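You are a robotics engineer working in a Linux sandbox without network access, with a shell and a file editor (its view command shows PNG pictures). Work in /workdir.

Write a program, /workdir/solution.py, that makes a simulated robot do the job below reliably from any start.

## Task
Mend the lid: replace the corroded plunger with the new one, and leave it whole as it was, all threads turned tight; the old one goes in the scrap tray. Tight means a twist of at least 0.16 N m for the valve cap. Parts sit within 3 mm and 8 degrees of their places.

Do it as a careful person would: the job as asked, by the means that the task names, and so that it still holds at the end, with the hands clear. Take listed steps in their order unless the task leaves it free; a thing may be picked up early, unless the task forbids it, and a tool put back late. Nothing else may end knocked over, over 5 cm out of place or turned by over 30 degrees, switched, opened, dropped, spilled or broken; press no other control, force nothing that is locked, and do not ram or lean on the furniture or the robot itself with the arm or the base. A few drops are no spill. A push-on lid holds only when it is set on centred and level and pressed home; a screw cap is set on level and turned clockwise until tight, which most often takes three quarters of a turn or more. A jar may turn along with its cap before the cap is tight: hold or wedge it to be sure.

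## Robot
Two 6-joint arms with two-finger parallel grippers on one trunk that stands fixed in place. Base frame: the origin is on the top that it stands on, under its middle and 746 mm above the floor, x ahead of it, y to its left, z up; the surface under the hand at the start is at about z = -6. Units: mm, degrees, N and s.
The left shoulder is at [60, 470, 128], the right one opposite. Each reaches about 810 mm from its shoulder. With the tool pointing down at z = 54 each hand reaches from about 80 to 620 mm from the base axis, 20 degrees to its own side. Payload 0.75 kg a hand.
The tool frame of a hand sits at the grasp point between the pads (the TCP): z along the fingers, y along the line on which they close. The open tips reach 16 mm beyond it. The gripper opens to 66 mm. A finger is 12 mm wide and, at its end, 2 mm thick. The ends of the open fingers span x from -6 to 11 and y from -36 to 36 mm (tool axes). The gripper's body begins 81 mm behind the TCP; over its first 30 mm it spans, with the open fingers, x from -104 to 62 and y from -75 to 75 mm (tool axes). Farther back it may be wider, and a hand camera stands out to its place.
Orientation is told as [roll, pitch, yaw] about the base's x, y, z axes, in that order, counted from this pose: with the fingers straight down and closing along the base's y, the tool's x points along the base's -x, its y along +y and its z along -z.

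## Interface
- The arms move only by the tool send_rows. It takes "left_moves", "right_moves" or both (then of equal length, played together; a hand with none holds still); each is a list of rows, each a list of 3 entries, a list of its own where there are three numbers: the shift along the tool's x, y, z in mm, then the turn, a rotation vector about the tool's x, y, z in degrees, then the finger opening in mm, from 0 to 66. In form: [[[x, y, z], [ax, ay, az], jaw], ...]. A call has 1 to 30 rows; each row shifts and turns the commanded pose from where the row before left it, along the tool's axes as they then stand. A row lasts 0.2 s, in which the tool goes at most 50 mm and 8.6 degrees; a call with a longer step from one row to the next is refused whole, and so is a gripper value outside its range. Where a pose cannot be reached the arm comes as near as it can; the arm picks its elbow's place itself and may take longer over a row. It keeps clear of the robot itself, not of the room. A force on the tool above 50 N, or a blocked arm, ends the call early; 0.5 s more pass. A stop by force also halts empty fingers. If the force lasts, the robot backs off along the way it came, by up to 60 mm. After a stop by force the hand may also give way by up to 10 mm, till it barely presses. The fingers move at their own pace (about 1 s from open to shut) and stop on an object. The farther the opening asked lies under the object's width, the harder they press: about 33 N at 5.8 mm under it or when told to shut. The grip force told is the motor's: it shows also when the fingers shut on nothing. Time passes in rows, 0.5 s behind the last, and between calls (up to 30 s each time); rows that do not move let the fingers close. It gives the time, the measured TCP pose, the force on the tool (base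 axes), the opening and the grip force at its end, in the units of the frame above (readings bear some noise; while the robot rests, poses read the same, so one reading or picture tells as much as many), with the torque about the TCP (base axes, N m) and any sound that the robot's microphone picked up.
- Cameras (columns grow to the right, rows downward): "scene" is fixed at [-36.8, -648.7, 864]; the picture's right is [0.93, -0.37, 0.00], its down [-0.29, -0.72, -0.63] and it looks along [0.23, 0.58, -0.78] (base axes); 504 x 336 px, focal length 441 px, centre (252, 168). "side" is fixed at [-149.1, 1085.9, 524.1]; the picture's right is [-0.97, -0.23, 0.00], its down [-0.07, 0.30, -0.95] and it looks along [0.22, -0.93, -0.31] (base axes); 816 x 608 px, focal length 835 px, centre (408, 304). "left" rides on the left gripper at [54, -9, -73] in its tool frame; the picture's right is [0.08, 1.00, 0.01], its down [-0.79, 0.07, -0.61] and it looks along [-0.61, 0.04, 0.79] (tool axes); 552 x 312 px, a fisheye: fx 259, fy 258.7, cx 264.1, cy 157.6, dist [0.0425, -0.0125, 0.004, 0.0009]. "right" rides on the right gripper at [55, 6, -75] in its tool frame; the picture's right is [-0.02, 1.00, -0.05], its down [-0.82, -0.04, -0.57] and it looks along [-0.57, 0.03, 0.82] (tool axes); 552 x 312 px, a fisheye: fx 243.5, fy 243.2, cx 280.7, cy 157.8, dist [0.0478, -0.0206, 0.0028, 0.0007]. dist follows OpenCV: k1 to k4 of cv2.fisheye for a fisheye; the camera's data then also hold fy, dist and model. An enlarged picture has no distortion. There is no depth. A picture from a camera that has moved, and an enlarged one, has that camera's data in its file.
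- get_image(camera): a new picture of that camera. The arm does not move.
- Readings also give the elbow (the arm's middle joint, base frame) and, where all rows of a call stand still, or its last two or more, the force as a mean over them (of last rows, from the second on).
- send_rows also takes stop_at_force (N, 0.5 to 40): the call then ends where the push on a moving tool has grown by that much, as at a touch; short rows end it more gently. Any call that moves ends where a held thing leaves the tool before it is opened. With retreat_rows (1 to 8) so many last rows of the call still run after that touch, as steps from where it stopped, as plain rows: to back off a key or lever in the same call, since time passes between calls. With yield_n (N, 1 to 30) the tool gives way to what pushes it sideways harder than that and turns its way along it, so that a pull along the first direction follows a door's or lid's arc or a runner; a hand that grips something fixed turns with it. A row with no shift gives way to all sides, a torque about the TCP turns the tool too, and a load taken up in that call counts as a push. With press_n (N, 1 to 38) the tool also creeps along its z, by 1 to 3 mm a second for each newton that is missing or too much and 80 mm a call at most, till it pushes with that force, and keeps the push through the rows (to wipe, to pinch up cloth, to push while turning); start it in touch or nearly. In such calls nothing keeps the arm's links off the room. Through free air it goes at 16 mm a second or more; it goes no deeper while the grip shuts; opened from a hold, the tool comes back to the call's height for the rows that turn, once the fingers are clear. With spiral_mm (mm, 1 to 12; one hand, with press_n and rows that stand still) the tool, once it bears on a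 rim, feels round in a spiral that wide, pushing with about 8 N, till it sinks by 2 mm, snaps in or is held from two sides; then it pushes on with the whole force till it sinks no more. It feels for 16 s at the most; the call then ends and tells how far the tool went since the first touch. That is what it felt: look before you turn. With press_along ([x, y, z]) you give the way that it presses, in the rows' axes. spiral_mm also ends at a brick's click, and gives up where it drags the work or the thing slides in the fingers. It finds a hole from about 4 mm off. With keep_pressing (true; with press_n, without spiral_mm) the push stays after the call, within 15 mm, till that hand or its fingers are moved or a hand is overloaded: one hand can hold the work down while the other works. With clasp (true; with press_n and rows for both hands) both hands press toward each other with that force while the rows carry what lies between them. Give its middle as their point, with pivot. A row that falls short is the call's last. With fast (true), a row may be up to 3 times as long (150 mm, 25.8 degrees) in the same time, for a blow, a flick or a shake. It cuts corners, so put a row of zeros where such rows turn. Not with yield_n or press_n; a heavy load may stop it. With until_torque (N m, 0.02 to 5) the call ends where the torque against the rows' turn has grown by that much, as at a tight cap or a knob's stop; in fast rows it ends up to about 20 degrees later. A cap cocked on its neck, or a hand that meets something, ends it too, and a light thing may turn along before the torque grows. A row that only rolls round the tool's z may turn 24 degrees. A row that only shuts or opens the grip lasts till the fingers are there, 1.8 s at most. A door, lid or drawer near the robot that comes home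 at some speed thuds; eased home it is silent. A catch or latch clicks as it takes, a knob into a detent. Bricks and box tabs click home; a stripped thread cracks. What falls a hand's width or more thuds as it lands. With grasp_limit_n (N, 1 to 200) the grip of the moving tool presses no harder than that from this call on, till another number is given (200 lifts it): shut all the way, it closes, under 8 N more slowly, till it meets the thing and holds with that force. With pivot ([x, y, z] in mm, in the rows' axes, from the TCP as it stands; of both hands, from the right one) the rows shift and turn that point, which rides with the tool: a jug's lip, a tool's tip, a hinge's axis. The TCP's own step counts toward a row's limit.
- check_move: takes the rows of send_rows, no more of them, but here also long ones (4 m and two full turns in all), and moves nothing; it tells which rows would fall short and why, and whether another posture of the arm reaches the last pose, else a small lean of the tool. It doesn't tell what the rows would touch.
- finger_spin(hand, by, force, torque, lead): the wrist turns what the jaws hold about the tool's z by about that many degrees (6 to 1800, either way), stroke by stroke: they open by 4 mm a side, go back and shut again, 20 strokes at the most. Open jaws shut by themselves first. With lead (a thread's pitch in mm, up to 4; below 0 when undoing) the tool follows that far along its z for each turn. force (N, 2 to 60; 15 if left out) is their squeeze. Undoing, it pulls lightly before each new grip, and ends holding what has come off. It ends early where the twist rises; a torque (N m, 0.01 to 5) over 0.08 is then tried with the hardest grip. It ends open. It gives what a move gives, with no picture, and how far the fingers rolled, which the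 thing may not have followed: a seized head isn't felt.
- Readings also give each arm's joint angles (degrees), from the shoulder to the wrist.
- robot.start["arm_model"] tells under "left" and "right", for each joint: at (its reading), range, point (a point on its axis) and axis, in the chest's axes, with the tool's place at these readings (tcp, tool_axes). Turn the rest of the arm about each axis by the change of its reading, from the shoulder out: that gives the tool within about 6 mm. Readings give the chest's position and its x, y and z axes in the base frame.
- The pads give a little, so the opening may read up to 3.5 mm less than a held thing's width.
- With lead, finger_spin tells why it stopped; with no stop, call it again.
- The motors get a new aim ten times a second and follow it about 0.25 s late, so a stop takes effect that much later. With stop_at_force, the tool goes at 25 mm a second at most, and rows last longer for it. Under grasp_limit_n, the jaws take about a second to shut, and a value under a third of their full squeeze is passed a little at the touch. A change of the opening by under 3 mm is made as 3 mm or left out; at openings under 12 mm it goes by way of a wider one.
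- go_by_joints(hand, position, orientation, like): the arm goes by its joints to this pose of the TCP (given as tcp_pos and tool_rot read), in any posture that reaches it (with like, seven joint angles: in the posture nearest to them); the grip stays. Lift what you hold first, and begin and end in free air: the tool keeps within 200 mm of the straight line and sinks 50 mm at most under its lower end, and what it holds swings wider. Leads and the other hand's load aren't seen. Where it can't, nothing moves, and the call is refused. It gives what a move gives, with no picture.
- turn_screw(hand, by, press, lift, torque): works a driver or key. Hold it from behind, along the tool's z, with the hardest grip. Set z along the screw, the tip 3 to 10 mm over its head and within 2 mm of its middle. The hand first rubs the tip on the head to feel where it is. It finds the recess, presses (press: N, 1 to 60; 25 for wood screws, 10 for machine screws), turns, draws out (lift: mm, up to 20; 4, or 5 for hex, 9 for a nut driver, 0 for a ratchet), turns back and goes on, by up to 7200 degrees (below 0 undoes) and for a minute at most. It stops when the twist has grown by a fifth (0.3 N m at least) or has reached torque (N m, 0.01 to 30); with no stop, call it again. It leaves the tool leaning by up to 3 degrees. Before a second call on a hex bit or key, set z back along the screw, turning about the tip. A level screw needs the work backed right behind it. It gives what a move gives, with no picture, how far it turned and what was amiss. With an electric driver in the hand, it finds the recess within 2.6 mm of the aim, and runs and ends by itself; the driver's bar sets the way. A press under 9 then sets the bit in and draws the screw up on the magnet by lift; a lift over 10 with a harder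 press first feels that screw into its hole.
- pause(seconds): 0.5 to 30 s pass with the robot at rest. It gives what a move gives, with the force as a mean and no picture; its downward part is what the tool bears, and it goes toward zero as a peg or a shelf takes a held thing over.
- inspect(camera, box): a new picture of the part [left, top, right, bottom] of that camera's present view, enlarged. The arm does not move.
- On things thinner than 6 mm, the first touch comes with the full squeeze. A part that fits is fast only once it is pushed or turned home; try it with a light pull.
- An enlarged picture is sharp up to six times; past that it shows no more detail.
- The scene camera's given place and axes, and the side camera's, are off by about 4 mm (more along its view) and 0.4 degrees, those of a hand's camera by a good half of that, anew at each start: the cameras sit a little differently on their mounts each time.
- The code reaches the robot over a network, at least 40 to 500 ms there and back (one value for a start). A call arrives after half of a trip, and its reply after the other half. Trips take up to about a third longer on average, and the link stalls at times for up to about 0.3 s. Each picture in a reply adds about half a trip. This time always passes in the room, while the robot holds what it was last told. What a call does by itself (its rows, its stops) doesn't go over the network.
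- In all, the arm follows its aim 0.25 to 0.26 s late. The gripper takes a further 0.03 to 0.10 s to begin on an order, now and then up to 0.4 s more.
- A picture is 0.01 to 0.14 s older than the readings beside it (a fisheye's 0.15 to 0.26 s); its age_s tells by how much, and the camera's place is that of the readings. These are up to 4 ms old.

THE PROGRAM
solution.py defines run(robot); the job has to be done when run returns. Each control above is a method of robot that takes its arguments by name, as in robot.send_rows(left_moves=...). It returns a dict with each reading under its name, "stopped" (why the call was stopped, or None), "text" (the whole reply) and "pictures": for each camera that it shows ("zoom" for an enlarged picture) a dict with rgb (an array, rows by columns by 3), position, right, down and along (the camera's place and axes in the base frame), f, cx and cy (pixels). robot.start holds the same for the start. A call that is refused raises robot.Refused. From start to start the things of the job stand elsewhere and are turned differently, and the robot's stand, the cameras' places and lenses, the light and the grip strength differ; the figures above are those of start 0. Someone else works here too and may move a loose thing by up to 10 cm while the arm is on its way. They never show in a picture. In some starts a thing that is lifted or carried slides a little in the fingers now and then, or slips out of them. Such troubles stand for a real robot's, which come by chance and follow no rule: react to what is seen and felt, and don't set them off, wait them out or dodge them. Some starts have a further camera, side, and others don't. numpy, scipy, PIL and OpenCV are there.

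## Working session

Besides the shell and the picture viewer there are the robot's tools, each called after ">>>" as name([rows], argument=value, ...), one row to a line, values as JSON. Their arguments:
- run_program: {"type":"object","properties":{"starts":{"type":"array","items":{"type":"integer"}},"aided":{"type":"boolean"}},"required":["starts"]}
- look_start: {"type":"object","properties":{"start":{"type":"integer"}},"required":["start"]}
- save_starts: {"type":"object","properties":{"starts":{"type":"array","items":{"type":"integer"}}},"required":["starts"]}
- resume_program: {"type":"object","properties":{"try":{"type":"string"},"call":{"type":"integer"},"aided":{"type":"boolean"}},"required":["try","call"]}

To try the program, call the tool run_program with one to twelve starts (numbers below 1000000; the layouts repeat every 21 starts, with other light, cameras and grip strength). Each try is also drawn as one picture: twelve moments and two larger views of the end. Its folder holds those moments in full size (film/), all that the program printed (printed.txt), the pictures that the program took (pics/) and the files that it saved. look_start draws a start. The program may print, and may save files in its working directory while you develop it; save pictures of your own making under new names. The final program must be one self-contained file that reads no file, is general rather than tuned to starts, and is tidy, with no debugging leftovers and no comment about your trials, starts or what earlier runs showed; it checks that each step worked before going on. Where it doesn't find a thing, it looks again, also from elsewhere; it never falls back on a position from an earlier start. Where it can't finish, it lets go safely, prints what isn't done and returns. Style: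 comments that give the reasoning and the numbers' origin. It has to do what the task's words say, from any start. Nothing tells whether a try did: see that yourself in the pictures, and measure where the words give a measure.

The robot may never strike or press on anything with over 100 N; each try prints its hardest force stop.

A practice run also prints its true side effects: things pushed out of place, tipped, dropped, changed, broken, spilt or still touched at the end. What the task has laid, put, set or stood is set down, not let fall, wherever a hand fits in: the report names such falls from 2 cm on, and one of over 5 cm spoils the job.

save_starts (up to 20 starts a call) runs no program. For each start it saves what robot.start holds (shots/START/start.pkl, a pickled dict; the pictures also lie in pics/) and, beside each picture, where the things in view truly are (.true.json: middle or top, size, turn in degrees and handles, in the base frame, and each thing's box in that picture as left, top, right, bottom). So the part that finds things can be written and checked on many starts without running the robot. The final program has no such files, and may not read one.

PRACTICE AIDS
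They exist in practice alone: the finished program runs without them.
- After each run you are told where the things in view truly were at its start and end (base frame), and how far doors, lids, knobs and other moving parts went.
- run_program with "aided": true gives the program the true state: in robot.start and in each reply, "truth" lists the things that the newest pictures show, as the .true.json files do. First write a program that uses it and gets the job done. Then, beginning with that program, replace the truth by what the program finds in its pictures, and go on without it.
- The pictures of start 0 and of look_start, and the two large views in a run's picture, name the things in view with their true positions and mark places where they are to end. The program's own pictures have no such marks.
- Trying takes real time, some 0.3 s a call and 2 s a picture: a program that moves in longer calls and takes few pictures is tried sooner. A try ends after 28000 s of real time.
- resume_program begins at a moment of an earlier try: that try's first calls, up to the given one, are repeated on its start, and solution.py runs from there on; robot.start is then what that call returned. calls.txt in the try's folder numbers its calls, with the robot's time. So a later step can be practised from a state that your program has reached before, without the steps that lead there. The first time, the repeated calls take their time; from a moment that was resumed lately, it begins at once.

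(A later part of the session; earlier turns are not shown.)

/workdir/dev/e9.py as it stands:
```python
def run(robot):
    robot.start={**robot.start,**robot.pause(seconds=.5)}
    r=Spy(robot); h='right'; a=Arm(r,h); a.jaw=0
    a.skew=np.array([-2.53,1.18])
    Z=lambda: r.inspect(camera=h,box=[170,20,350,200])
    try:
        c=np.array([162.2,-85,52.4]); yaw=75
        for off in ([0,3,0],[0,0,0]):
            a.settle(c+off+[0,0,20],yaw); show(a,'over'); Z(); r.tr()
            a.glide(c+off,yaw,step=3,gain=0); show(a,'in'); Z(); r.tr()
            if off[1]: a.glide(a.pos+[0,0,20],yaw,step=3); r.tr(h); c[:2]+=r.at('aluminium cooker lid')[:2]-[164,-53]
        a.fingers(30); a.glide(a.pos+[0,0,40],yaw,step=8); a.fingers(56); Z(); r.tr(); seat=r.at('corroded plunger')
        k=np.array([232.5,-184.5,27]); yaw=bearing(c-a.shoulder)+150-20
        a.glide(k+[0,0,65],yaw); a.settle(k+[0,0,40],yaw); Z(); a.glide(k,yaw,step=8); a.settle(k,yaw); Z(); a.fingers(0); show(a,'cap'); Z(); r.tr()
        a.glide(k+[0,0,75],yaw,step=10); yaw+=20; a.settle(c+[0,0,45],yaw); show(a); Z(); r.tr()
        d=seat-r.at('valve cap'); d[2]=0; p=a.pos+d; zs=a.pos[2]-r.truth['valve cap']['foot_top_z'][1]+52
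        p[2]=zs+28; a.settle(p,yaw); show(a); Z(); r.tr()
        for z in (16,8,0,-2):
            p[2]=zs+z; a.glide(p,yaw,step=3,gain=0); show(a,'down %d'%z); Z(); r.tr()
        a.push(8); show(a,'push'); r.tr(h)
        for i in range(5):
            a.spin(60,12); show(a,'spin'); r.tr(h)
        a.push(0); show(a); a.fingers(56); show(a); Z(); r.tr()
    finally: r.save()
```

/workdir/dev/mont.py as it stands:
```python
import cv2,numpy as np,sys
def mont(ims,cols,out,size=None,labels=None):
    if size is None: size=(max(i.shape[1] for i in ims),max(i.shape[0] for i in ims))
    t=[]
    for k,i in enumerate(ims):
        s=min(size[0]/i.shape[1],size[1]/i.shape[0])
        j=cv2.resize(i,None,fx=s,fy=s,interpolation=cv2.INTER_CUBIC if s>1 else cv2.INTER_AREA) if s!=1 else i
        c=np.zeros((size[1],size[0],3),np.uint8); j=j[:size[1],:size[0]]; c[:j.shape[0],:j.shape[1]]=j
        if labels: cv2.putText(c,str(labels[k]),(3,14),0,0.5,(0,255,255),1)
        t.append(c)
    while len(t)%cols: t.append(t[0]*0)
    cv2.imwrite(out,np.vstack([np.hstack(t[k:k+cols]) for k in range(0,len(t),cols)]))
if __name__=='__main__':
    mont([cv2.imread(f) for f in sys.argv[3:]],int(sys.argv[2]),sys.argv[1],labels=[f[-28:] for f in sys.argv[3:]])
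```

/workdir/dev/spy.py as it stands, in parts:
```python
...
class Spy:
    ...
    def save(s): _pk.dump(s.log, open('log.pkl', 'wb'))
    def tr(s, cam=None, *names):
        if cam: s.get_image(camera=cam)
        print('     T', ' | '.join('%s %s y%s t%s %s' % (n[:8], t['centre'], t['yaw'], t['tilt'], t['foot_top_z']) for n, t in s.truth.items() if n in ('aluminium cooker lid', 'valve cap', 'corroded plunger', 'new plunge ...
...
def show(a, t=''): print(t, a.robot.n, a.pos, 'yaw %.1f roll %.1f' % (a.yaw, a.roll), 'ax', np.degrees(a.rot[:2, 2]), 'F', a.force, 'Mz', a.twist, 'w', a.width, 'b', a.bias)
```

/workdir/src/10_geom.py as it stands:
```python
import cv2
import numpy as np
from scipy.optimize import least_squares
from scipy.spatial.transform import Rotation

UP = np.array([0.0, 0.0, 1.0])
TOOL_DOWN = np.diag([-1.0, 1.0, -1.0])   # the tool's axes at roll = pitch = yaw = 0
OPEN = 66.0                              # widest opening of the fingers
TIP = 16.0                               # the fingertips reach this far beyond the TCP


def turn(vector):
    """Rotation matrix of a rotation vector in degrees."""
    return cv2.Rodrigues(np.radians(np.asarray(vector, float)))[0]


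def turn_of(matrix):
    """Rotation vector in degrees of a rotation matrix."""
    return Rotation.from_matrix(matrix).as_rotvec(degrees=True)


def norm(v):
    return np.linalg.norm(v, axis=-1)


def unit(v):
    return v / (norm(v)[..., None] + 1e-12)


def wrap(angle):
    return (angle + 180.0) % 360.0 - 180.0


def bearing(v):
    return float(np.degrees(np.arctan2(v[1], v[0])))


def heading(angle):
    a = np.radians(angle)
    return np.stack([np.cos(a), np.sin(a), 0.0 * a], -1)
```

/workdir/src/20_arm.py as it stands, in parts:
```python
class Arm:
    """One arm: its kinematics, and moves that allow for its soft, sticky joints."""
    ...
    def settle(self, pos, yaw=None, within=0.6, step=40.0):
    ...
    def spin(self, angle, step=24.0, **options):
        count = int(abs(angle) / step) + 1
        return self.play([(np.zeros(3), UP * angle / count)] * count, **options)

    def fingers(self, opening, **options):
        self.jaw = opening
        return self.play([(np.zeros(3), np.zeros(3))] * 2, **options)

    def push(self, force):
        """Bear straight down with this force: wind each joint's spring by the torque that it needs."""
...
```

>>> resume_program(try="013_start0", call=112, aided=true)

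```text
start 0: the program ran to its end; ended at 265 s after 76 calls; force stops 0; side effects: none; picture: runs/014_start0/film.png
truly, at the start (base frame, mm): aluminium cooker lid middle [164.0, -56.0, 12.0], turned -86.0 degrees; vent weight middle [162.0, -23.0, 27.0], turned -86.0 degrees; new plunger middle [41.0, 125.0, 6.0], turned -52.0 degrees; valve cap middle [167.0, -90.0, 33.0], turned -86.0 degrees; scrap top [50.0, -191.0, -2.0], turned -105.0 degrees; lid leaflet middle [440.0, 33.0, 118.0], turned -95.0 degrees; lidless cooker pot middle [359.0, -479.0, 77.0], turned -134.0 degrees; scrap tray middle [50.0, -191.0, 5.0], turned -105.0 degrees
truly, at the end (base frame, mm): aluminium cooker lid middle [164.0, -53.0, 12.0], turned -86.0 degrees; vent weight middle [162.0, -19.0, 27.0], turned -86.0 degrees; new plunger middle [41.0, 125.0, 6.0], turned -52.0 degrees; valve cap middle [247.0, 57.0, 6.0], turned 149.0 degrees; corroded plunger middle [198.0, -49.0, 19.0], turned 4.0 degrees; scrap top [50.0, -191.0, -2.0], turned -105.0 degrees; scrap tray middle [50.0, -191.0, 5.0], turned -105.0 degrees; lid leaflet middle [440.0, 33.0, 118.0], turned -95.0 degrees
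, -53.0, 12.0] y-86.0 t0 [-6.0, 31.0] | new plun [41.0, 125.0, 6.0] y-52.0 t0 [-6.0, 19.0] | valve ca [197.0, -47.0, 40.0] y152.0 t5 [23.0, 57.0] | corroded [196.0, -50.0, 19.0] y-112.0 t91 [9.0, 28.0]
spin 63 [192.7 -46.6  57.9] yaw 166.2 roll -94.5 ax [0.5  1.28] F [-0.6 -4.2  9.5] Mz 0.17 w 24.4 b [ 0.59  0.68 -0.96 -0.06  0.28  0.03]
     T aluminiu [164.0, -53.0, 12.0] y-86.0 t0 [-6.0, 31.0] | new plun [41.0, 125.0, 6.0] y-52.0 t0 [-6.0, 19.0] | valve ca [197.0, -48.0, 39.0] y93.0 t8 [21.0, 57.0] | corroded [197.0, -47.0, 18.0] y-116.0 t88 [10.0, 27.0]
spin 65 [192.7 -46.7  57.8] yaw 106.5 roll -34.7 ax [0.6  1.17] F [-0.5 -4.8  8.7] Mz 0.19 w 24.4 b [ 0.59  0.68 -0.96 -0.06  0.28  0.03]
     T aluminiu [164.0, -53.0, 12.0] y-86.0 t0 [-6.0, 31.0] | new plun [41.0, 125.0, 6.0] y-52.0 t0 [-6.0, 19.0] | valve ca [197.0, -49.0, 39.0] y34.0 t9 [21.0, 57.0] | corroded [198.0, -48.0, 18.0] y-171.0 t88 [10.0, 27.0]
spin 67 [192.9 -46.8  57.8] yaw 46.2 roll 25.6 ax [0.67 1.2 ] F [ 1.9  3.7 12.1] Mz 0.14 w 24.4 b [ 0.59  0.68 -0.96 -0.06  0.28  0.03]
     T aluminiu [164.0, -53.0, 12.0] y-86.0 t0 [-7.0, 31.0] | new plun [41.0, 125.0, 6.0] y-52.0 t0 [-6.0, 19.0] | valve ca [196.0, -49.0, 39.0] y-27.0 t10 [21.0, 57.0] | corroded [197.0, -49.0, 18.0] y134.0 t87 [10.0, 27.0]
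spin 69 [192.5 -46.9  57.8] yaw -13.8 roll 85.5 ax [0.57 1.16] F [ 0.1 -2.   9.5] Mz 0.18 w 24.4 b [ 0.59  0.68 -0.96 -0.06  0.28  0.03]
     T aluminiu [164.0, -53.0, 12.0] y-86.0 t0 [-7.0, 31.0] | new plun [41.0, 125.0, 6.0] y-52.0 t0 [-6.0, 19.0] | valve ca [195.0, -48.0, 39.0] y-86.0 t9 [21.0, 57.0] | corroded [196.0, -49.0, 18.0] y72.0 t88 [10.0, 26.0]
spin 71 [192.4 -47.1  57.8] yaw -73.8 roll 145.6 ax [0.55 1.05] F [ 1.8  1.3 12.8] Mz 0.16 w 24.4 b [ 0.59  0.68 -0.96 -0.06  0.28  0.03]
     T aluminiu [164.0, -53.0, 12.0] y-86.0 t0 [-7.0, 31.0] | new plun [41.0, 125.0, 6.0] y-52.0 t0 [-6.0, 19.0] | valve ca [196.0, -48.0, 39.0] y-147.0 t8 [22.0, 57.0] | corroded [196.0, -48.0, 18.0] y13.0 t89 [10.0, 26.0]
 73 [192.3 -46.7  58.2] yaw -74.1 roll 145.8 ax [0.44 1.13] F [-1.4 -2.8 -1. ] Mz -0.09 w 24.4 b [ 0.59  0.68 -0.96 -0.06  0.28  0.03]
 74 [192.9 -45.5  58.4] yaw -74.1 roll 145.9 ax [0.65 1.5 ] F [ 2.4  4.4 -0.1] Mz -0.1 w 55.5 b [ 0.59  0.68 -0.96 -0.06  0.28  0.03]
     T aluminiu [164.0, -53.0, 12.0] y-86.0 t0 [-6.0, 31.0] | new plun [41.0, 125.0, 6.0] y-52.0 t0 [-6.0, 19.0] | valve ca [247.0, 57.0, 6.0] y149.0 t88 [-13.0, 25.0] | corroded [198.0, -49.0, 19.0] y4.0 t90 [10.0, 28.0]
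```

```bash
cd /workdir && sed 's/| new plun[^|]*//' runs/014_start0/printed.txt | cut -c1-260 ; python3 dev/mont.py dev/a.png 3 $(ls runs/014_start0/pics/*zoom.png | sed -n '2p;6p;9p;10p;12p;15p'); tail -22 runs/014_start0/calls.txt | tr '\n' ';'
```

```text
over 4 [162.1 -82.3  72.1] yaw 74.9 roll -0.8 ax [-0.11 -0.16] F [ 1.8  8.2 -0.9] Mz -0.05 w 11.5 b [ 0.06  0.66 -0.66 -0.15  0.42  0.19]
     T aluminiu [164.0, -53.0, 12.0] y-86.0 t0 [-6.0, 31.0] | valve ca [237.0, -186.0, 9.0] y126.0 t0 [-6.0, 25.0] | corroded [166.0, -84.0, 49.0] y-88.0 t0 [36.0, 62.0]
in 6 [163.8 -76.   64.7] yaw 74.9 roll -0.9 ax [0.44 1.97] F [-1.5 -1.8 16.4] Mz -0.09 w 11.5 b [ 0.06  0.66 -0.66 -0.15  0.42  0.19]
     T aluminiu [164.0, -53.0, 12.0] y-86.0 t0 [-6.0, 31.0] | valve ca [237.0, -186.0, 9.0] y126.0 t0 [-6.0, 25.0] | corroded [167.0, -79.0, 44.0] y-87.0 t16 [29.0, 58.0]
     T aluminiu [164.0, -53.0, 12.0] y-86.0 t0 [-6.0, 31.0] | valve ca [237.0, -186.0, 9.0] y126.0 t0 [-6.0, 25.0] | corroded [167.0, -81.0, 64.0] y-86.0 t19 [49.0, 78.0]
over 17 [161.9 -86.2  72. ] yaw 74.6 roll -0.7 ax [-0.16 -0.35] F [ 0.1 -0.5 -4.8] Mz -0.12 w 11.5 b [ 0.45  0.67 -0.58 -0.12  0.26  0.36]
     T aluminiu [164.0, -53.0, 12.0] y-86.0 t0 [-6.0, 31.0] | valve ca [237.0, -186.0, 9.0] y126.0 t0 [-6.0, 25.0] | corroded [165.0, -91.0, 51.0] y-87.0 t19 [37.0, 66.0]
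in 19 [163.5 -80.2  61.4] yaw 74.7 roll -0.6 ax [0.57 1.73] F [ 0.9  0.1 12.9] Mz -0.05 w 11.5 b [ 0.45  0.67 -0.58 -0.12  0.26  0.36]
     T aluminiu [164.0, -53.0, 12.0] y-86.0 t0 [-6.0, 31.0] | valve ca [237.0, -186.0, 9.0] y126.0 t0 [-6.0, 25.0] | corroded [167.0, -85.0, 41.0] y-86.0 t25 [27.0, 56.0]
     T aluminiu [164.0, -53.0, 12.0] y-86.0 t0 [-6.0, 31.0] | valve ca [237.0, -186.0, 9.0] y126.0 t0 [-6.0, 25.0] | corroded [196.0, -52.0, 19.0] y-110.0 t90 [10.0, 28.0]
cap 38 [ 232.7 -184.8   27.1] yaw 205.0 roll -147.2 ax [0.28 0.3 ] F [ 4.4  7.2 -0.9] Mz 0.04 w 25.2 b [ 0.54  0.72 -0.51 -0.44  0.41  0.7 ]
     T aluminiu [164.0, -53.0, 12.0] y-86.0 t0 [-6.0, 31.0] | valve ca [238.0, -186.0, 9.0] y126.0 t0 [-6.0, 25.0] | corroded [196.0, -52.0, 19.0] y-110.0 t90 [10.0, 28.0]
 42 [162.  -85.1  97. ] yaw 225.2 roll -150.9 ax [ 0.23 -0.34] F [-2.9 -5.4 -2.8] Mz -0.09 w 25.2 b [ 0.31  0.65 -1.03 -0.24  0.38 -0.02]
     T aluminiu [164.0, -53.0, 12.0] y-86.0 t0 [-6.0, 31.0] | valve ca [167.0, -86.0, 78.0] y146.0 t1 [62.0, 94.0] | corroded [196.0, -52.0, 19.0] y-110.0 t90 [10.0, 28.0]
 51 [191.3 -50.2  83.5] yaw 225.1 roll -153.5 ax [-0.05 -0.08] F [-2.7 -9.5 -1.6] Mz 0.05 w 25.2 b [ 0.59  0.68 -0.96 -0.06  0.28  0.03]
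     T aluminiu [164.0, -53.0, 12.0] y-86.0 t0 [-6.0, 31.0] | valve ca [196.0, -51.0, 65.0] y146.0 t1 [49.0, 80.0] | corroded [196.0, -52.0, 19.0] y-110.0 t90 [10.0, 28.0]
down 16 53 [191.3 -49.9  72.8] yaw 225.1 roll -153.5 ax [0.13 0.29] F [1.1 0.8 2.5] Mz -0.12 w 25.2 b [ 0.59  0.68 -0.96 -0.06  0.28  0.03]
     T aluminiu [164.0, -53.0, 12.0] y-86.0 t0 [-6.0, 31.0] | valve ca [196.0, -50.0, 53.0] y146.0 t0 [38.0, 69.0] | corroded [196.0, -52.0, 19.0] y-110.0 t90 [10.0, 28.0]
down 8 55 [191.3 -49.9  65. ] yaw 225.3 roll -153.7 ax [0.17 0.5 ] F [ 0.2 -0.2  2.2] Mz 0.04 w 25.2 b [ 0.59  0.68 -0.96 -0.06  0.28  0.03]
     T aluminiu [164.0, -53.0, 12.0] y-86.0 t0 [-6.0, 31.0] | valve ca [196.0, -50.0, 46.0] y147.0 t0 [30.0, 61.0] | corroded [196.0, -52.0, 19.0] y-110.0 t90 [10.0, 28.0]
down 0 57 [191.5 -49.1  59.7] yaw 225.3 roll -153.6 ax [0.3 0.8] F [2.4 4.1 7.4] Mz 0.12 w 25.2 b [ 0.59  0.68 -0.96 -0.06  0.28  0.03]
     T aluminiu [164.0, -53.0, 12.0] y-86.0 t0 [-6.0, 31.0] | valve ca [196.0, -50.0, 40.0] y147.0 t1 [25.0, 56.0] | corroded [196.0, -51.0, 19.0] y-112.0 t91 [9.0, 28.0]
down -2 59 [192.6 -47.   58.9] yaw 225.3 roll -153.6 ax [0.51 1.29] F [2.8 5.3 8.7] Mz 0.11 w 24.8 b [ 0.59  0.68 -0.96 -0.06  0.28  0.03]
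     T aluminiu [164.0, -53.0, 12.0] y-86.0 t0 [-6.0, 31.0] | valve ca [197.0, -48.0, 40.0] y150.0 t5 [23.0, 57.0] | corroded [196.0, -50.0, 19.0] y-112.0 t92 [9.0, 28.0]
push 61 [192.7 -46.5  58.5] yaw 225.4 roll -153.7 ax [0.57 1.5 ] F [-1.   0.8 11.3] Mz -0.04 w 24.4 b [ 0.59  0.68 -0.96 -0.06  0.28  0.03]
     T aluminiu [164.0, -53.0, 12.0] y-86.0 t0 [-6.0, 31.0] | valve ca [197.0, -47.0, 40.0] y152.0 t5 [23.0, 57.0] | corroded [196.0, -50.0, 19.0] y-112.0 t91 [9.0, 28.0]
spin 63 [192.7 -46.6  57.9] yaw 166.2 roll -94.5 ax [0.5  1.28] F [-0.6 -4.2  9.5] Mz 0.17 w 24.4 b [ 0.59  0.68 -0.96 -0.06  0.28  0.03]
     T aluminiu [164.0, -53.0, 12.0] y-86.0 t0 [-6.0, 31.0] | valve ca [197.0, -48.0, 39.0] y93.0 t8 [21.0, 57.0] | corroded [197.0, -47.0, 18.0] y-116.0 t88 [10.0, 27.0]
spin 65 [192.7 -46.7  57.8] yaw 106.5 roll -34.7 ax [0.6  1.17] F [-0.5 -4.8  8.7] Mz 0.19 w 24.4 b [ 0.59  0.68 -0.96 -0.06  0.28  0.03]
     T aluminiu [164.0, -53.0, 12.0] y-86.0 t0 [-6.0, 31.0] | valve ca [197.0, -49.0, 39.0] y34.0 t9 [21.0, 57.0] | corroded [198.0, -48.0, 18.0] y-171.0 t88 [10.0, 27.0]
spin 67 [192.9 -46.8  57.8] yaw 46.2 roll 25.6 ax [0.67 1.2 ] F [ 1.9  3.7 12.1] Mz 0.14 w 24.4 b [ 0.59  0.68 -0.96 -0.06  0.28  0.03]
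     T aluminiu [164.0, -53.0, 12.0] y-86.0 t0 [-7.0, 31.0] | valve ca [196.0, -49.0, 39.0] y-27.0 t10 [21.0, 57.0] | corroded [197.0, -49.0, 18.0] y134.0 t87 [10.0, 27.0]
spin 69 [192.5 -46.9  57.8] yaw -13.8 roll 85.5 ax [0.57 1.16] F [ 0.1 -2.   9.5] Mz 0.18 w 24.4 b [ 0.59  0.68 -0.96 -0.06  0.28  0.03]
     T aluminiu [164.0, -53.0, 12.0] y-86.0 t0 [-7.0, 31.0] | valve ca [195.0, -48.0, 39.0] y-86.0 t9 [21.0, 57.0] | corroded [196.0, -49.0, 18.0] y72.0 t88 [10.0, 26.0]
spin 71 [192.4 -47.1  57.8] yaw -73.8 roll 145.6 ax [0.55 1.05] F [ 1.8  1.3 12.8] Mz 0.16 w 24.4 b [ 0.59  0.68 -0.96 -0.06  0.28  0.03]
     T aluminiu [164.0, -53.0, 12.0] y-86.0 t0 [-7.0, 31.0] | valve ca [196.0, -48.0, 39.0] y-147.0 t8 [22.0, 57.0] | corroded [196.0, -48.0, 18.0] y13.0 t89 [10.0, 26.0]
 73 [192.3 -46.7  58.2] yaw -74.1 roll 145.8 ax [0.44 1.13] F [-1.4 -2.8 -1. ] Mz -0.09 w 24.4 b [ 0.59  0.68 -0.96 -0.06  0.28  0.03]
 74 [192.9 -45.5  58.4] yaw -74.1 roll 145.9 ax [0.65 1.5 ] F [ 2.4  4.4 -0.1] Mz -0.1 w 55.5 b [ 0.59  0.68 -0.96 -0.06  0.28  0.03]
     T aluminiu [164.0, -53.0, 12.0] y-86.0 t0 [-6.0, 31.0] | valve ca [247.0, 57.0, 6.0] y149.0 t88 [-13.0, 25.0] | corroded [198.0, -49.0, 19.0] y4.0 t90 [10.0, 28.0]
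167 237.0 s inspect;168 238.9 s send_rows;169 239.4 s inspect;170 241.3 s send_rows;171 241.8 s inspect;172 243.6 s send_rows;173 244.0 s inspect;174 246.0 s send_rows;175 246.4 s get_image;176 248.7 s send_rows;177 249.1 s get_image;178 251.5 s send_rows;179 251.9 s get_image;180 254.3 s send_rows;181 254.7 s get_image;182 257.1 s send_rows;183 257.5 s get_image;184 259.9 s send_rows;185 260.3 s get_image;186 262.3 s send_rows;187 264.0 s send_rows;188 264.5 s inspect;
```

View /workdir/dev/a.png

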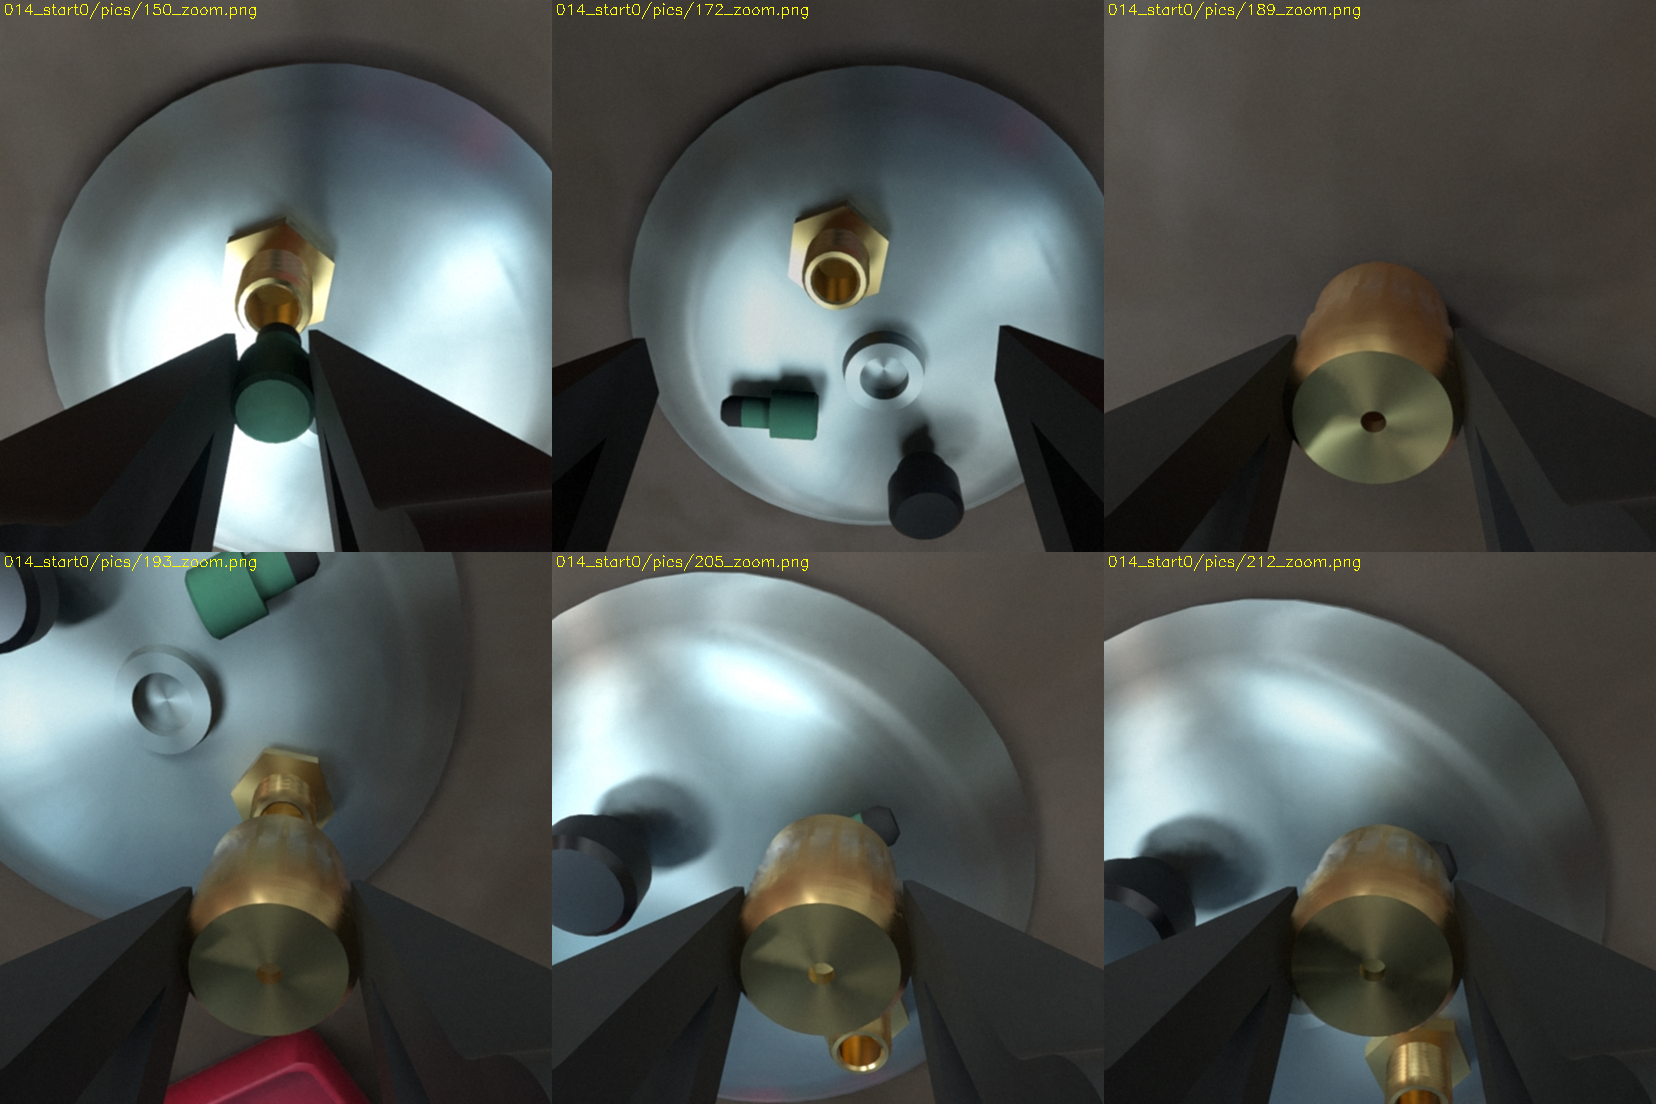

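```bash
cd /workdir && sed -i 's/for off in (\[0,3,0\],\[0,0,0\])/for off in ([1.5,0,0],)/' dev/e9.py && cat src/10_geom.py src/20_arm.py dev/spy.py dev/e9.py > solution.py
```

```text
(no output)
```

>>> resume_program(try="013_start0", call=112, aided=true)

```text
start 0: the program ran to its end; ended at 253 s after 66 calls; force stops 0; side effects: none; picture: runs/015_start0/film.png
truly, at the start (base frame, mm): aluminium cooker lid middle [164.0, -56.0, 12.0], turned -86.0 degrees; vent weight middle [162.0, -23.0, 27.0], turned -86.0 degrees; new plunger middle [41.0, 125.0, 6.0], turned -52.0 degrees; valve cap middle [167.0, -90.0, 33.0], turned -86.0 degrees; scrap top [50.0, -191.0, -2.0], turned -105.0 degrees; lid leaflet middle [440.0, 33.0, 118.0], turned -95.0 degrees; lidless cooker pot middle [359.0, -479.0, 77.0], turned -134.0 degrees; scrap tray middle [50.0, -191.0, 5.0], turned -105.0 degrees
truly, at the end (base frame, mm): aluminium cooker lid middle [165.0, -54.0, 12.0], turned -86.0 degrees; vent weight middle [162.0, -20.0, 27.0], turned -86.0 degrees; new plunger middle [41.0, 125.0, 6.0], turned -52.0 degrees; valve cap middle [167.0, -88.0, 35.0], turned -146.0 degrees; corroded plunger middle [167.0, -87.0, 31.0], turned -89.0 degrees; scrap top [50.0, -191.0, -2.0], turned -105.0 degrees; scrap tray middle [50.0, -191.0, 5.0], turned -105.0 degrees; lid leaflet middle [440.0, 33.0, 118.0], turned -95.0 degrees; lidless cooker pot middle [359.0, -479.0, 77.0], turned -134.0 degrees
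[165.0, -52.0, 12.0] y-85.0 t0 [-6.0, 31.0] | new plun [41.0, 125.0, 6.0] y-52.0 t0 [-6.0, 19.0] | valve ca [167.0, -86.0, 36.0] y152.0 t0 [21.0, 52.0] | corroded [168.0, -86.0, 31.0] y-88.0 t0 [18.0, 43.0]
spin 53 [161.3 -83.7  56. ] yaw 165.8 roll -91.6 ax [0.03 0.29] F [ 0.5 -0.7  9.5] Mz 0.19 w 24.4 b [ 0.37  0.79 -0.9  -0.12  0.38  0.23]
     T aluminiu [165.0, -53.0, 12.0] y-85.0 t0 [-6.0, 31.0] | new plun [41.0, 125.0, 6.0] y-52.0 t0 [-6.0, 19.0] | valve ca [167.0, -86.0, 36.0] y93.0 t0 [21.0, 52.0] | corroded [168.0, -86.0, 31.0] y-88.0 t0 [18.0, 43.0]
spin 55 [162.4 -83.5  55.7] yaw 105.8 roll -31.5 ax [0.3  0.26] F [1.7 2.2 8.7] Mz 0.16 w 24.4 b [ 0.37  0.79 -0.9  -0.12  0.38  0.23]
     T aluminiu [165.0, -54.0, 12.0] y-86.0 t0 [-7.0, 31.0] | new plun [41.0, 125.0, 6.0] y-52.0 t0 [-6.0, 19.0] | valve ca [167.0, -87.0, 36.0] y33.0 t0 [20.0, 51.0] | corroded [167.0, -87.0, 31.0] y-89.0 t0 [18.0, 43.0]
spin 57 [164.6 -84.3  55.3] yaw 45.7 roll 28.2 ax [0.2 0.1] F [0.9 2.5 8.7] Mz 0.14 w 24.4 b [ 0.37  0.79 -0.9  -0.12  0.38  0.23]
     T aluminiu [165.0, -54.0, 12.0] y-86.0 t0 [-6.0, 31.0] | new plun [41.0, 125.0, 6.0] y-52.0 t0 [-6.0, 19.0] | valve ca [167.0, -88.0, 36.0] y-27.0 t0 [20.0, 51.0] | corroded [167.0, -87.0, 31.0] y-89.0 t0 [18.0, 43.0]
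spin 59 [165.3 -86.4  55.4] yaw -14.6 roll 88.3 ax [ 0.07 -0.35] F [ 0.2 -2.6  9.8] Mz 0.14 w 24.4 b [ 0.37  0.79 -0.9  -0.12  0.38  0.23]
     T aluminiu [165.0, -54.0, 12.0] y-86.0 t0 [-6.0, 31.0] | new plun [41.0, 125.0, 6.0] y-52.0 t0 [-6.0, 19.0] | valve ca [167.0, -88.0, 35.0] y-87.0 t0 [20.0, 51.0] | corroded [167.0, -87.0, 31.0] y-89.0 t0 [18.0, 43.0]
spin 61 [163.7 -87.9  54.7] yaw -74.6 roll 148.4 ax [-0.07 -0.67] F [ 0.4 -3.4  9.5] Mz 0.17 w 24.4 b [ 0.37  0.79 -0.9  -0.12  0.38  0.23]
     T aluminiu [165.0, -54.0, 12.0] y-86.0 t0 [-6.0, 31.0] | new plun [41.0, 125.0, 6.0] y-52.0 t0 [-6.0, 19.0] | valve ca [167.0, -88.0, 35.0] y-146.0 t0 [20.0, 51.0] | corroded [167.0, -87.0, 31.0] y-89.0 t0 [18.0, 43.0]
 63 [163.8 -87.9  54.8] yaw -74.8 roll 148.6 ax [-0.06 -0.67] F [ 0.2 -0.7  1.2] Mz 0.05 w 24.4 b [ 0.37  0.79 -0.9  -0.12  0.38  0.23]
 64 [164.  -88.   54.8] yaw -74.8 roll 148.6 ax [-0.07 -0.67] F [ 0.  -0.6 -0.1] Mz 0.02 w 56.2 b [ 0.37  0.79 -0.9  -0.12  0.38  0.23]
     T aluminiu [165.0, -54.0, 12.0] y-86.0 t0 [-6.0, 31.0] | new plun [41.0, 125.0, 6.0] y-52.0 t0 [-6.0, 19.0] | valve ca [167.0, -88.0, 35.0] y-146.0 t0 [20.0, 51.0] | corroded [167.0, -87.0, 31.0] y-89.0 t0 [18.0, 43.0]
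```

```bash
cd /workdir && sed 's/| new plun[^|]*//' runs/015_start0/printed.txt | cut -c1-260 | head -22; python3 dev/mont.py dev/a.png 3 $(ls runs/015_start0/pics/*zoom.png | sed -n '7p;8p;9p;10p;12p;13p'); tail -24 runs/015_start0/calls.txt | tr '\n' ';'
```

```text
over 8 [163.8 -84.   73.4] yaw 74.9 roll -1.2 ax [-0.04  0.12] F [0.9 4.  0.7] Mz -0.08 w 11.5 b [ 0.29  0.69 -0.42 -0.11  0.18  0.14]
     T aluminiu [164.0, -53.0, 12.0] y-86.0 t0 [-6.0, 31.0] | valve ca [237.0, -186.0, 9.0] y126.0 t0 [-6.0, 25.0] | corroded [168.0, -85.0, 52.0] y-87.0 t0 [39.0, 64.0]
in 10 [163.  -85.   52.4] yaw 74.9 roll -1.2 ax [-0.14  0.04] F [-0.2  0.4  5. ] Mz -0.1 w 11.5 b [ 0.29  0.69 -0.42 -0.11  0.18  0.14]
     T aluminiu [164.0, -53.0, 12.0] y-86.0 t0 [-6.0, 31.0] | valve ca [237.0, -186.0, 9.0] y126.0 t0 [-6.0, 25.0] | corroded [167.0, -87.0, 31.0] y-87.0 t0 [18.0, 43.0]
     T aluminiu [164.0, -53.0, 12.0] y-86.0 t0 [-6.0, 31.0] | valve ca [237.0, -186.0, 9.0] y126.0 t0 [-6.0, 25.0] | corroded [167.0, -87.0, 31.0] y-87.0 t0 [18.0, 43.0]
cap 29 [ 231.4 -184.    27.7] yaw 205.3 roll -147.1 ax [0.33 0.21] F [4.9 3.9 0.2] Mz -0.03 w 25.2 b [ 0.48  0.56 -0.33 -0.69  0.21  0.86]
     T aluminiu [164.0, -53.0, 12.0] y-86.0 t0 [-6.0, 31.0] | valve ca [237.0, -185.0, 9.0] y127.0 t0 [-6.0, 25.0] | corroded [167.0, -87.0, 31.0] y-87.0 t0 [18.0, 43.0]
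 35 [161.8 -85.1  97.7] yaw 225.2 roll -151.2 ax [-0.06 -0.07] F [-1.1 -4.1  0.6] Mz -0.01 w 24.4 b [ 0.37  0.78 -0.95 -0.01  0.53 -0.07]
     T aluminiu [164.0, -53.0, 12.0] y-86.0 t0 [-6.0, 31.0] | valve ca [167.0, -86.0, 78.0] y151.0 t1 [62.0, 93.0] | corroded [167.0, -87.0, 31.0] y-87.0 t0 [18.0, 43.0]
 41 [161.7 -86.4  84.3] yaw 225.3 roll -151.3 ax [0.03 0.09] F [-1.   2.   1.1] Mz -0.12 w 24.4 b [ 0.37  0.79 -0.9  -0.12  0.38  0.23]
     T aluminiu [164.0, -53.0, 12.0] y-86.0 t0 [-6.0, 31.0] | valve ca [167.0, -87.0, 64.0] y151.0 t1 [48.0, 80.0] | corroded [167.0, -87.0, 31.0] y-87.0 t0 [18.0, 43.0]
down 16 43 [162.1 -85.   74. ] yaw 225.2 roll -151.1 ax [0.08 0.17] F [ 0.5 -0.1  3.2] Mz 0.08 w 24.4 b [ 0.37  0.79 -0.9  -0.12  0.38  0.23]
     T aluminiu [164.0, -53.0, 12.0] y-86.0 t0 [-6.0, 31.0] | valve ca [168.0, -85.0, 54.0] y151.0 t1 [38.0, 70.0] | corroded [167.0, -87.0, 31.0] y-87.0 t0 [18.0, 43.0]
down 8 45 [162.1 -85.4  66.1] yaw 225.2 roll -151.2 ax [0.05 0.18] F [-0.1  0.   2.4] Mz 0.03 w 24.4 b [ 0.37  0.79 -0.9  -0.12  0.38  0.23]
     T aluminiu [164.0, -53.0, 12.0] y-86.0 t0 [-6.0, 31.0] | valve ca [168.0, -86.0, 46.0] y151.0 t1 [30.0, 62.0] | corroded [167.0, -86.0, 31.0] y-89.0 t0 [18.0, 43.0]
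down 0 47 [161.8 -85.7  57.7] yaw 225.2 roll -151.2 ax [0.02 0.19] F [ 0.2 -0.2  2.8] Mz 0.05 w 24.4 b [ 0.37  0.79 -0.9  -0.12  0.38  0.23]
     T aluminiu [164.0, -53.0, 12.0] y-86.0 t0 [-6.0, 31.0] | valve ca [167.0, -86.0, 38.0] y152.0 t2 [22.0, 54.0] | corroded [167.0, -86.0, 31.0] y-89.0 t0 [18.0, 43.0]
down -2 49 [161.8 -85.8  56.1] yaw 225.2 roll -151.2 ax [-0.06 -0.02] F [ 1.2 -1.6  2.4] Mz 0.09 w 24.4 b [ 0.37  0.79 -0.9  -0.12  0.38  0.23]
     T aluminiu [165.0, -53.0, 12.0] y-85.0 t0 [-6.0, 31.0] | valve ca [167.0, -86.0, 36.0] y152.0 t0 [21.0, 52.0] | corroded [168.0, -86.0, 31.0] y-88.0 t0 [18.0, 43.0]
push 51 [161.8 -85.7  56. ] yaw 225.2 roll -151.1 ax [0.01 0.05] F [-2.  -3.3 10.1] Mz -0.08 w 24.4 b [ 0.37  0.79 -0.9  -0.12  0.38  0.23]
     T aluminiu [165.0, -52.0, 12.0] y-85.0 t0 [-6.0, 31.0] | valve ca [167.0, -86.0, 36.0] y152.0 t0 [21.0, 52.0] | corroded [168.0, -86.0, 31.0] y-88.0 t0 [18.0, 43.0]
spin 53 [161.3 -83.7  56. ] yaw 165.8 roll -91.6 ax [0.03 0.29] F [ 0.5 -0.7  9.5] Mz 0.19 w 24.4 b [ 0.37  0.79 -0.9  -0.12  0.38  0.23]
155 222.4 s inspect;156 224.4 s send_rows;157 224.8 s inspect;158 226.8 s send_rows;159 227.2 s inspect;160 229.2 s send_rows;161 229.6 s inspect;162 231.2 s send_rows;163 231.7 s inspect;164 233.6 s send_rows;165 234.1 s get_image;166 236.4 s send_rows;167 236.9 s get_image;168 239.2 s send_rows;169 239.6 s get_image;170 242.0 s send_rows;171 242.4 s get_image;172 244.8 s send_rows;173 245.2 s get_image;174 247.8 s send_rows;175 248.2 s get_image;176 250.2 s send_rows;177 251.9 s send_rows;178 252.3 s inspect;
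```

View /workdir/dev/a.png

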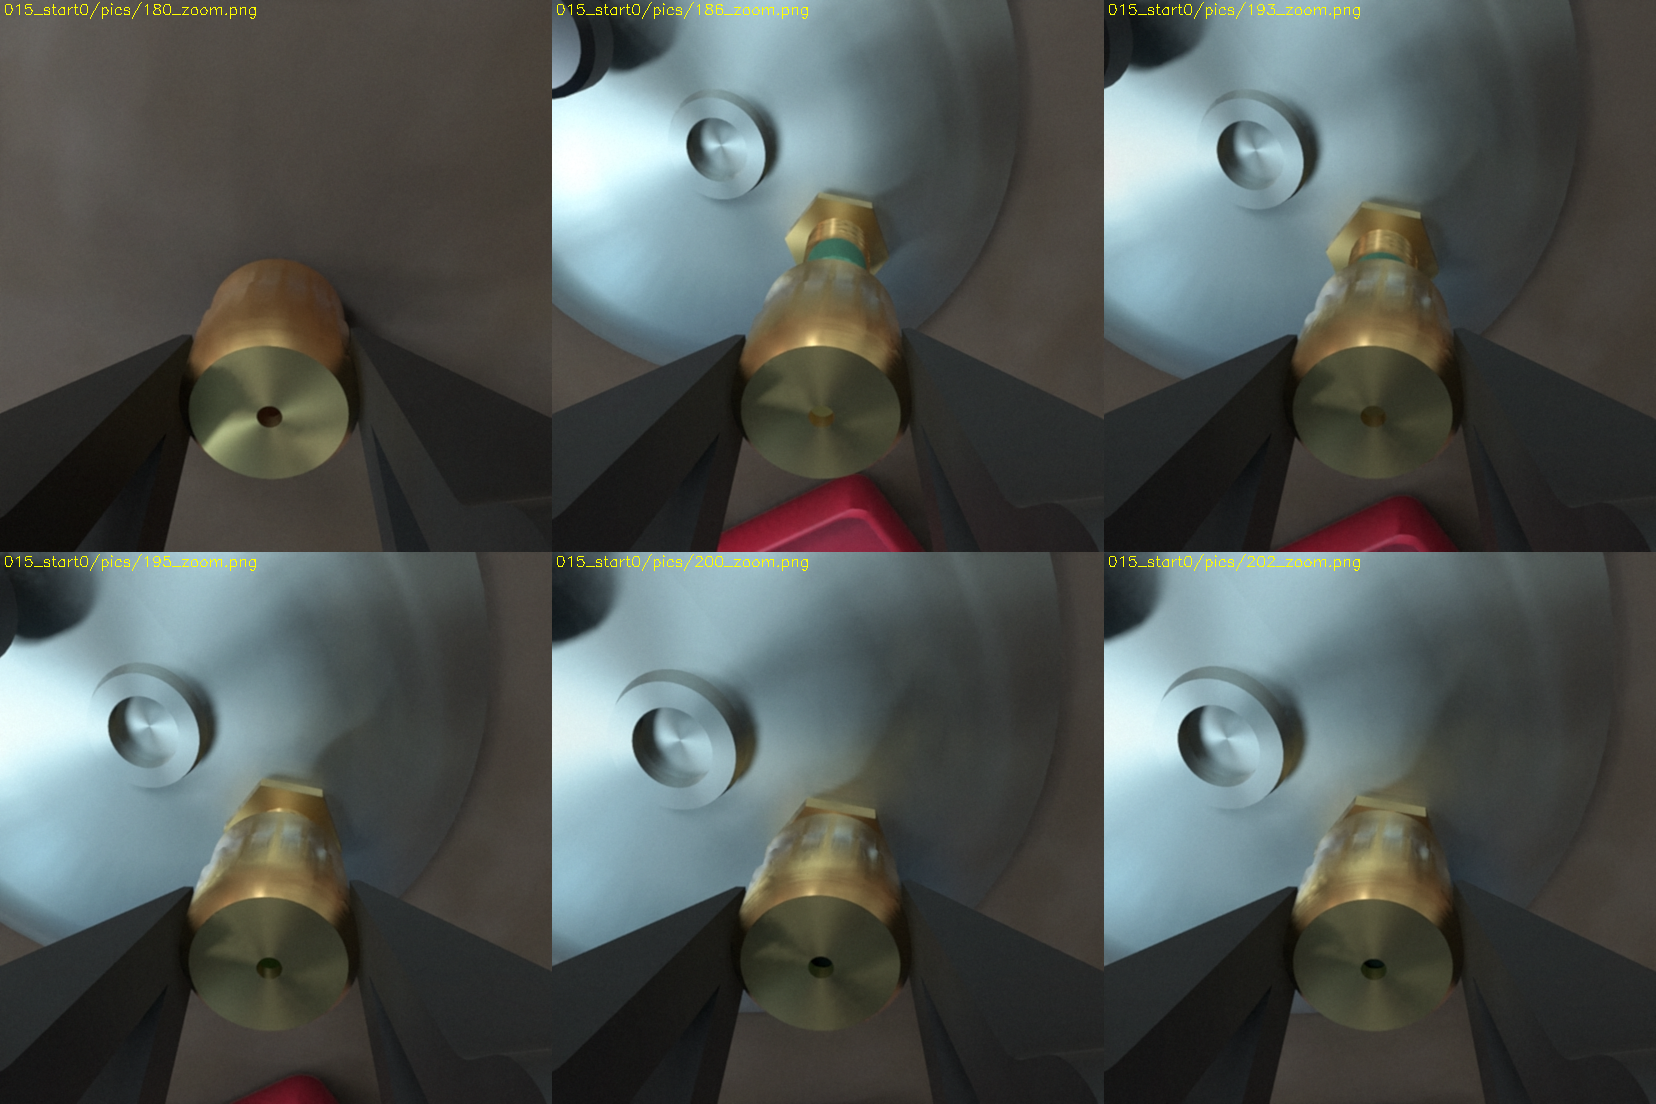

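```bash
cd /workdir && cat > dev/e10.py <<'E'
def run(robot):
    robot.start={**robot.start,**robot.pause(seconds=.5)}
    r=Spy(robot); h='right'; a=Arm(r,h); a.jaw=56
    a.skew=np.array([-2.53,1.18])
    Z=lambda: r.inspect(camera=h,box=[170,20,350,200])
    try:
        p=np.array([162.2,-86.5,54.5])
        for s in range(2):
            a.spin(-152-a.roll); a.settle(p); a.fingers(0); a.push(15); show(a,'push'); r.tr(h)
            if s==0:
                print(a.spin(300,12,until_torque=.25)); show(a,'spin'); r.tr(h)
            else:
                print(a.spin(140,12,until_torque=.25)); show(a,'spin'); r.tr(h); n=0
                for i in range(16):
                    a.spin(10,5); show(a,'spin'); r.tr(h)
                    if a.twist>.55: n+=1
                    if n>1: break
            a.push(0); show(a); a.fingers(56); show(a); Z(); r.tr(); p[2]-=1.3
    finally: r.save()
E
cat src/10_geom.py src/20_arm.py dev/spy.py dev/e10.py > solution.py
```

```text
(no output)
```

>>> resume_program(try="015_start0", call=178, aided=true)

```text
start 0: the program ran to its end; ended at 335 s after 59 calls; force stops 0; side effects: none; picture: runs/016_start0/film.png
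truly, at the start (base frame, mm): aluminium cooker lid middle [164.0, -56.0, 12.0], turned -86.0 degrees; vent weight middle [162.0, -23.0, 27.0], turned -86.0 degrees; new plunger middle [41.0, 125.0, 6.0], turned -52.0 degrees; valve cap middle [167.0, -90.0, 33.0], turned -86.0 degrees; scrap top [50.0, -191.0, -2.0], turned -105.0 degrees; lid leaflet middle [440.0, 33.0, 118.0], turned -95.0 degrees; lidless cooker pot middle [359.0, -479.0, 77.0], turned -134.0 degrees; scrap tray middle [50.0, -191.0, 5.0], turned -105.0 degrees
truly, at the end (base frame, mm): aluminium cooker lid middle [163.0, -55.0, 12.0], turned -87.0 degrees; vent weight middle [161.0, -21.0, 27.0], turned -87.0 degrees; new plunger middle [41.0, 125.0, 6.0], turned -52.0 degrees; valve cap middle [165.0, -88.0, 33.0], turned -1.0 degrees; corroded plunger middle [165.0, -88.0, 31.0], turned -90.0 degrees; scrap top [50.0, -191.0, -2.0], turned -105.0 degrees; scrap tray middle [50.0, -191.0, 5.0], turned -105.0 degrees; lid leaflet middle [440.0, 33.0, 118.0], turned -95.0 degrees; lidless cooker pot middle [359.0, -479.0, 77.0], turned -134.0 degrees
54.0, 12.0] y-87.0 t0 [-7.0, 31.0] | new plun [41.0, 125.0, 6.0] y-52.0 t0 [-6.0, 19.0] | valve ca [165.0, -88.0, 33.0] y49.0 t0 [18.0, 49.0] | corroded [165.0, -87.0, 31.0] y-90.0 t0 [18.0, 43.0]
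spin 46 [160.9 -85.9  47.3] yaw -34.4 roll 108.2 ax [-0.4  -0.23] F [-0.8 -1.5 14.3] Mz 0.19 w 24.4 b [ 0.02 -0.11  0.18  0.16 -0.23  0.19]
     T aluminiu [163.0, -55.0, 12.0] y-87.0 t0 [-7.0, 31.0] | new plun [41.0, 125.0, 6.0] y-52.0 t0 [-6.0, 19.0] | valve ca [165.0, -88.0, 33.0] y39.0 t0 [17.0, 49.0] | corroded [165.0, -88.0, 31.0] y-90.0 t0 [18.0, 43.0]
spin 48 [160.9 -85.9  47.3] yaw -44.2 roll 118.1 ax [-0.39 -0.31] F [ 0.6  3.7 17.3] Mz 0.24 w 24.4 b [ 0.02 -0.11  0.18  0.16 -0.23  0.19]
     T aluminiu [163.0, -55.0, 12.0] y-87.0 t0 [-7.0, 31.0] | new plun [41.0, 125.0, 6.0] y-52.0 t0 [-6.0, 19.0] | valve ca [165.0, -88.0, 33.0] y30.0 t0 [17.0, 48.0] | corroded [165.0, -88.0, 31.0] y-90.0 t0 [18.0, 43.0]
spin 50 [161.  -85.8  47.2] yaw -54.2 roll 128.1 ax [-0.38 -0.28] F [ 0.4  4.5 16.4] Mz 0.18 w 24.4 b [ 0.02 -0.11  0.18  0.16 -0.23  0.19]
     T aluminiu [163.0, -55.0, 12.0] y-87.0 t0 [-7.0, 31.0] | new plun [41.0, 125.0, 6.0] y-52.0 t0 [-6.0, 19.0] | valve ca [165.0, -88.0, 33.0] y20.0 t0 [17.0, 48.0] | corroded [165.0, -88.0, 31.0] y-90.0 t0 [18.0, 43.0]
spin 52 [161.  -85.8  47.1] yaw -64.1 roll 137.9 ax [-0.47 -0.33] F [ 1.6  3.6 16.9] Mz 0.23 w 24.4 b [ 0.02 -0.11  0.18  0.16 -0.23  0.19]
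     T aluminiu [163.0, -55.0, 12.0] y-87.0 t0 [-7.0, 31.0] | new plun [41.0, 125.0, 6.0] y-52.0 t0 [-6.0, 19.0] | valve ca [165.0, -88.0, 33.0] y10.0 t0 [17.0, 48.0] | corroded [165.0, -88.0, 31.0] y-90.0 t0 [18.0, 43.0]
spin 54 [161.  -85.8  47.1] yaw -74.3 roll 148.1 ax [-0.43 -0.23] F [ 0.1  1.3 15.3] Mz 0.22 w 24.4 b [ 0.02 -0.11  0.18  0.16 -0.23  0.19]
     T aluminiu [163.0, -55.0, 12.0] y-87.0 t0 [-7.0, 31.0] | new plun [41.0, 125.0, 6.0] y-52.0 t0 [-6.0, 19.0] | valve ca [165.0, -88.0, 33.0] y-1.0 t0 [17.0, 48.0] | corroded [165.0, -88.0, 31.0] y-90.0 t0 [18.0, 43.0]
 56 [161.2 -85.8  47.2] yaw -74.6 roll 148.4 ax [-0.42 -0.22] F [0.1 1.3 1. ] Mz -0.05 w 24.4 b [ 0.02 -0.11  0.18  0.16 -0.23  0.19]
 57 [160.6 -85.6  47.2] yaw -74.6 roll 148.2 ax [-0.64 -0.18] F [ 0.2  0.7 -0.8] Mz -0.15 w 56.2 b [ 0.02 -0.11  0.18  0.16 -0.23  0.19]
     T aluminiu [163.0, -55.0, 12.0] y-87.0 t0 [-6.0, 31.0] | new plun [41.0, 125.0, 6.0] y-52.0 t0 [-6.0, 19.0] | valve ca [165.0, -88.0, 33.0] y-1.0 t0 [17.0, 48.0] | corroded [165.0, -88.0, 31.0] y-90.0 t0 [18.0, 43.0]
```

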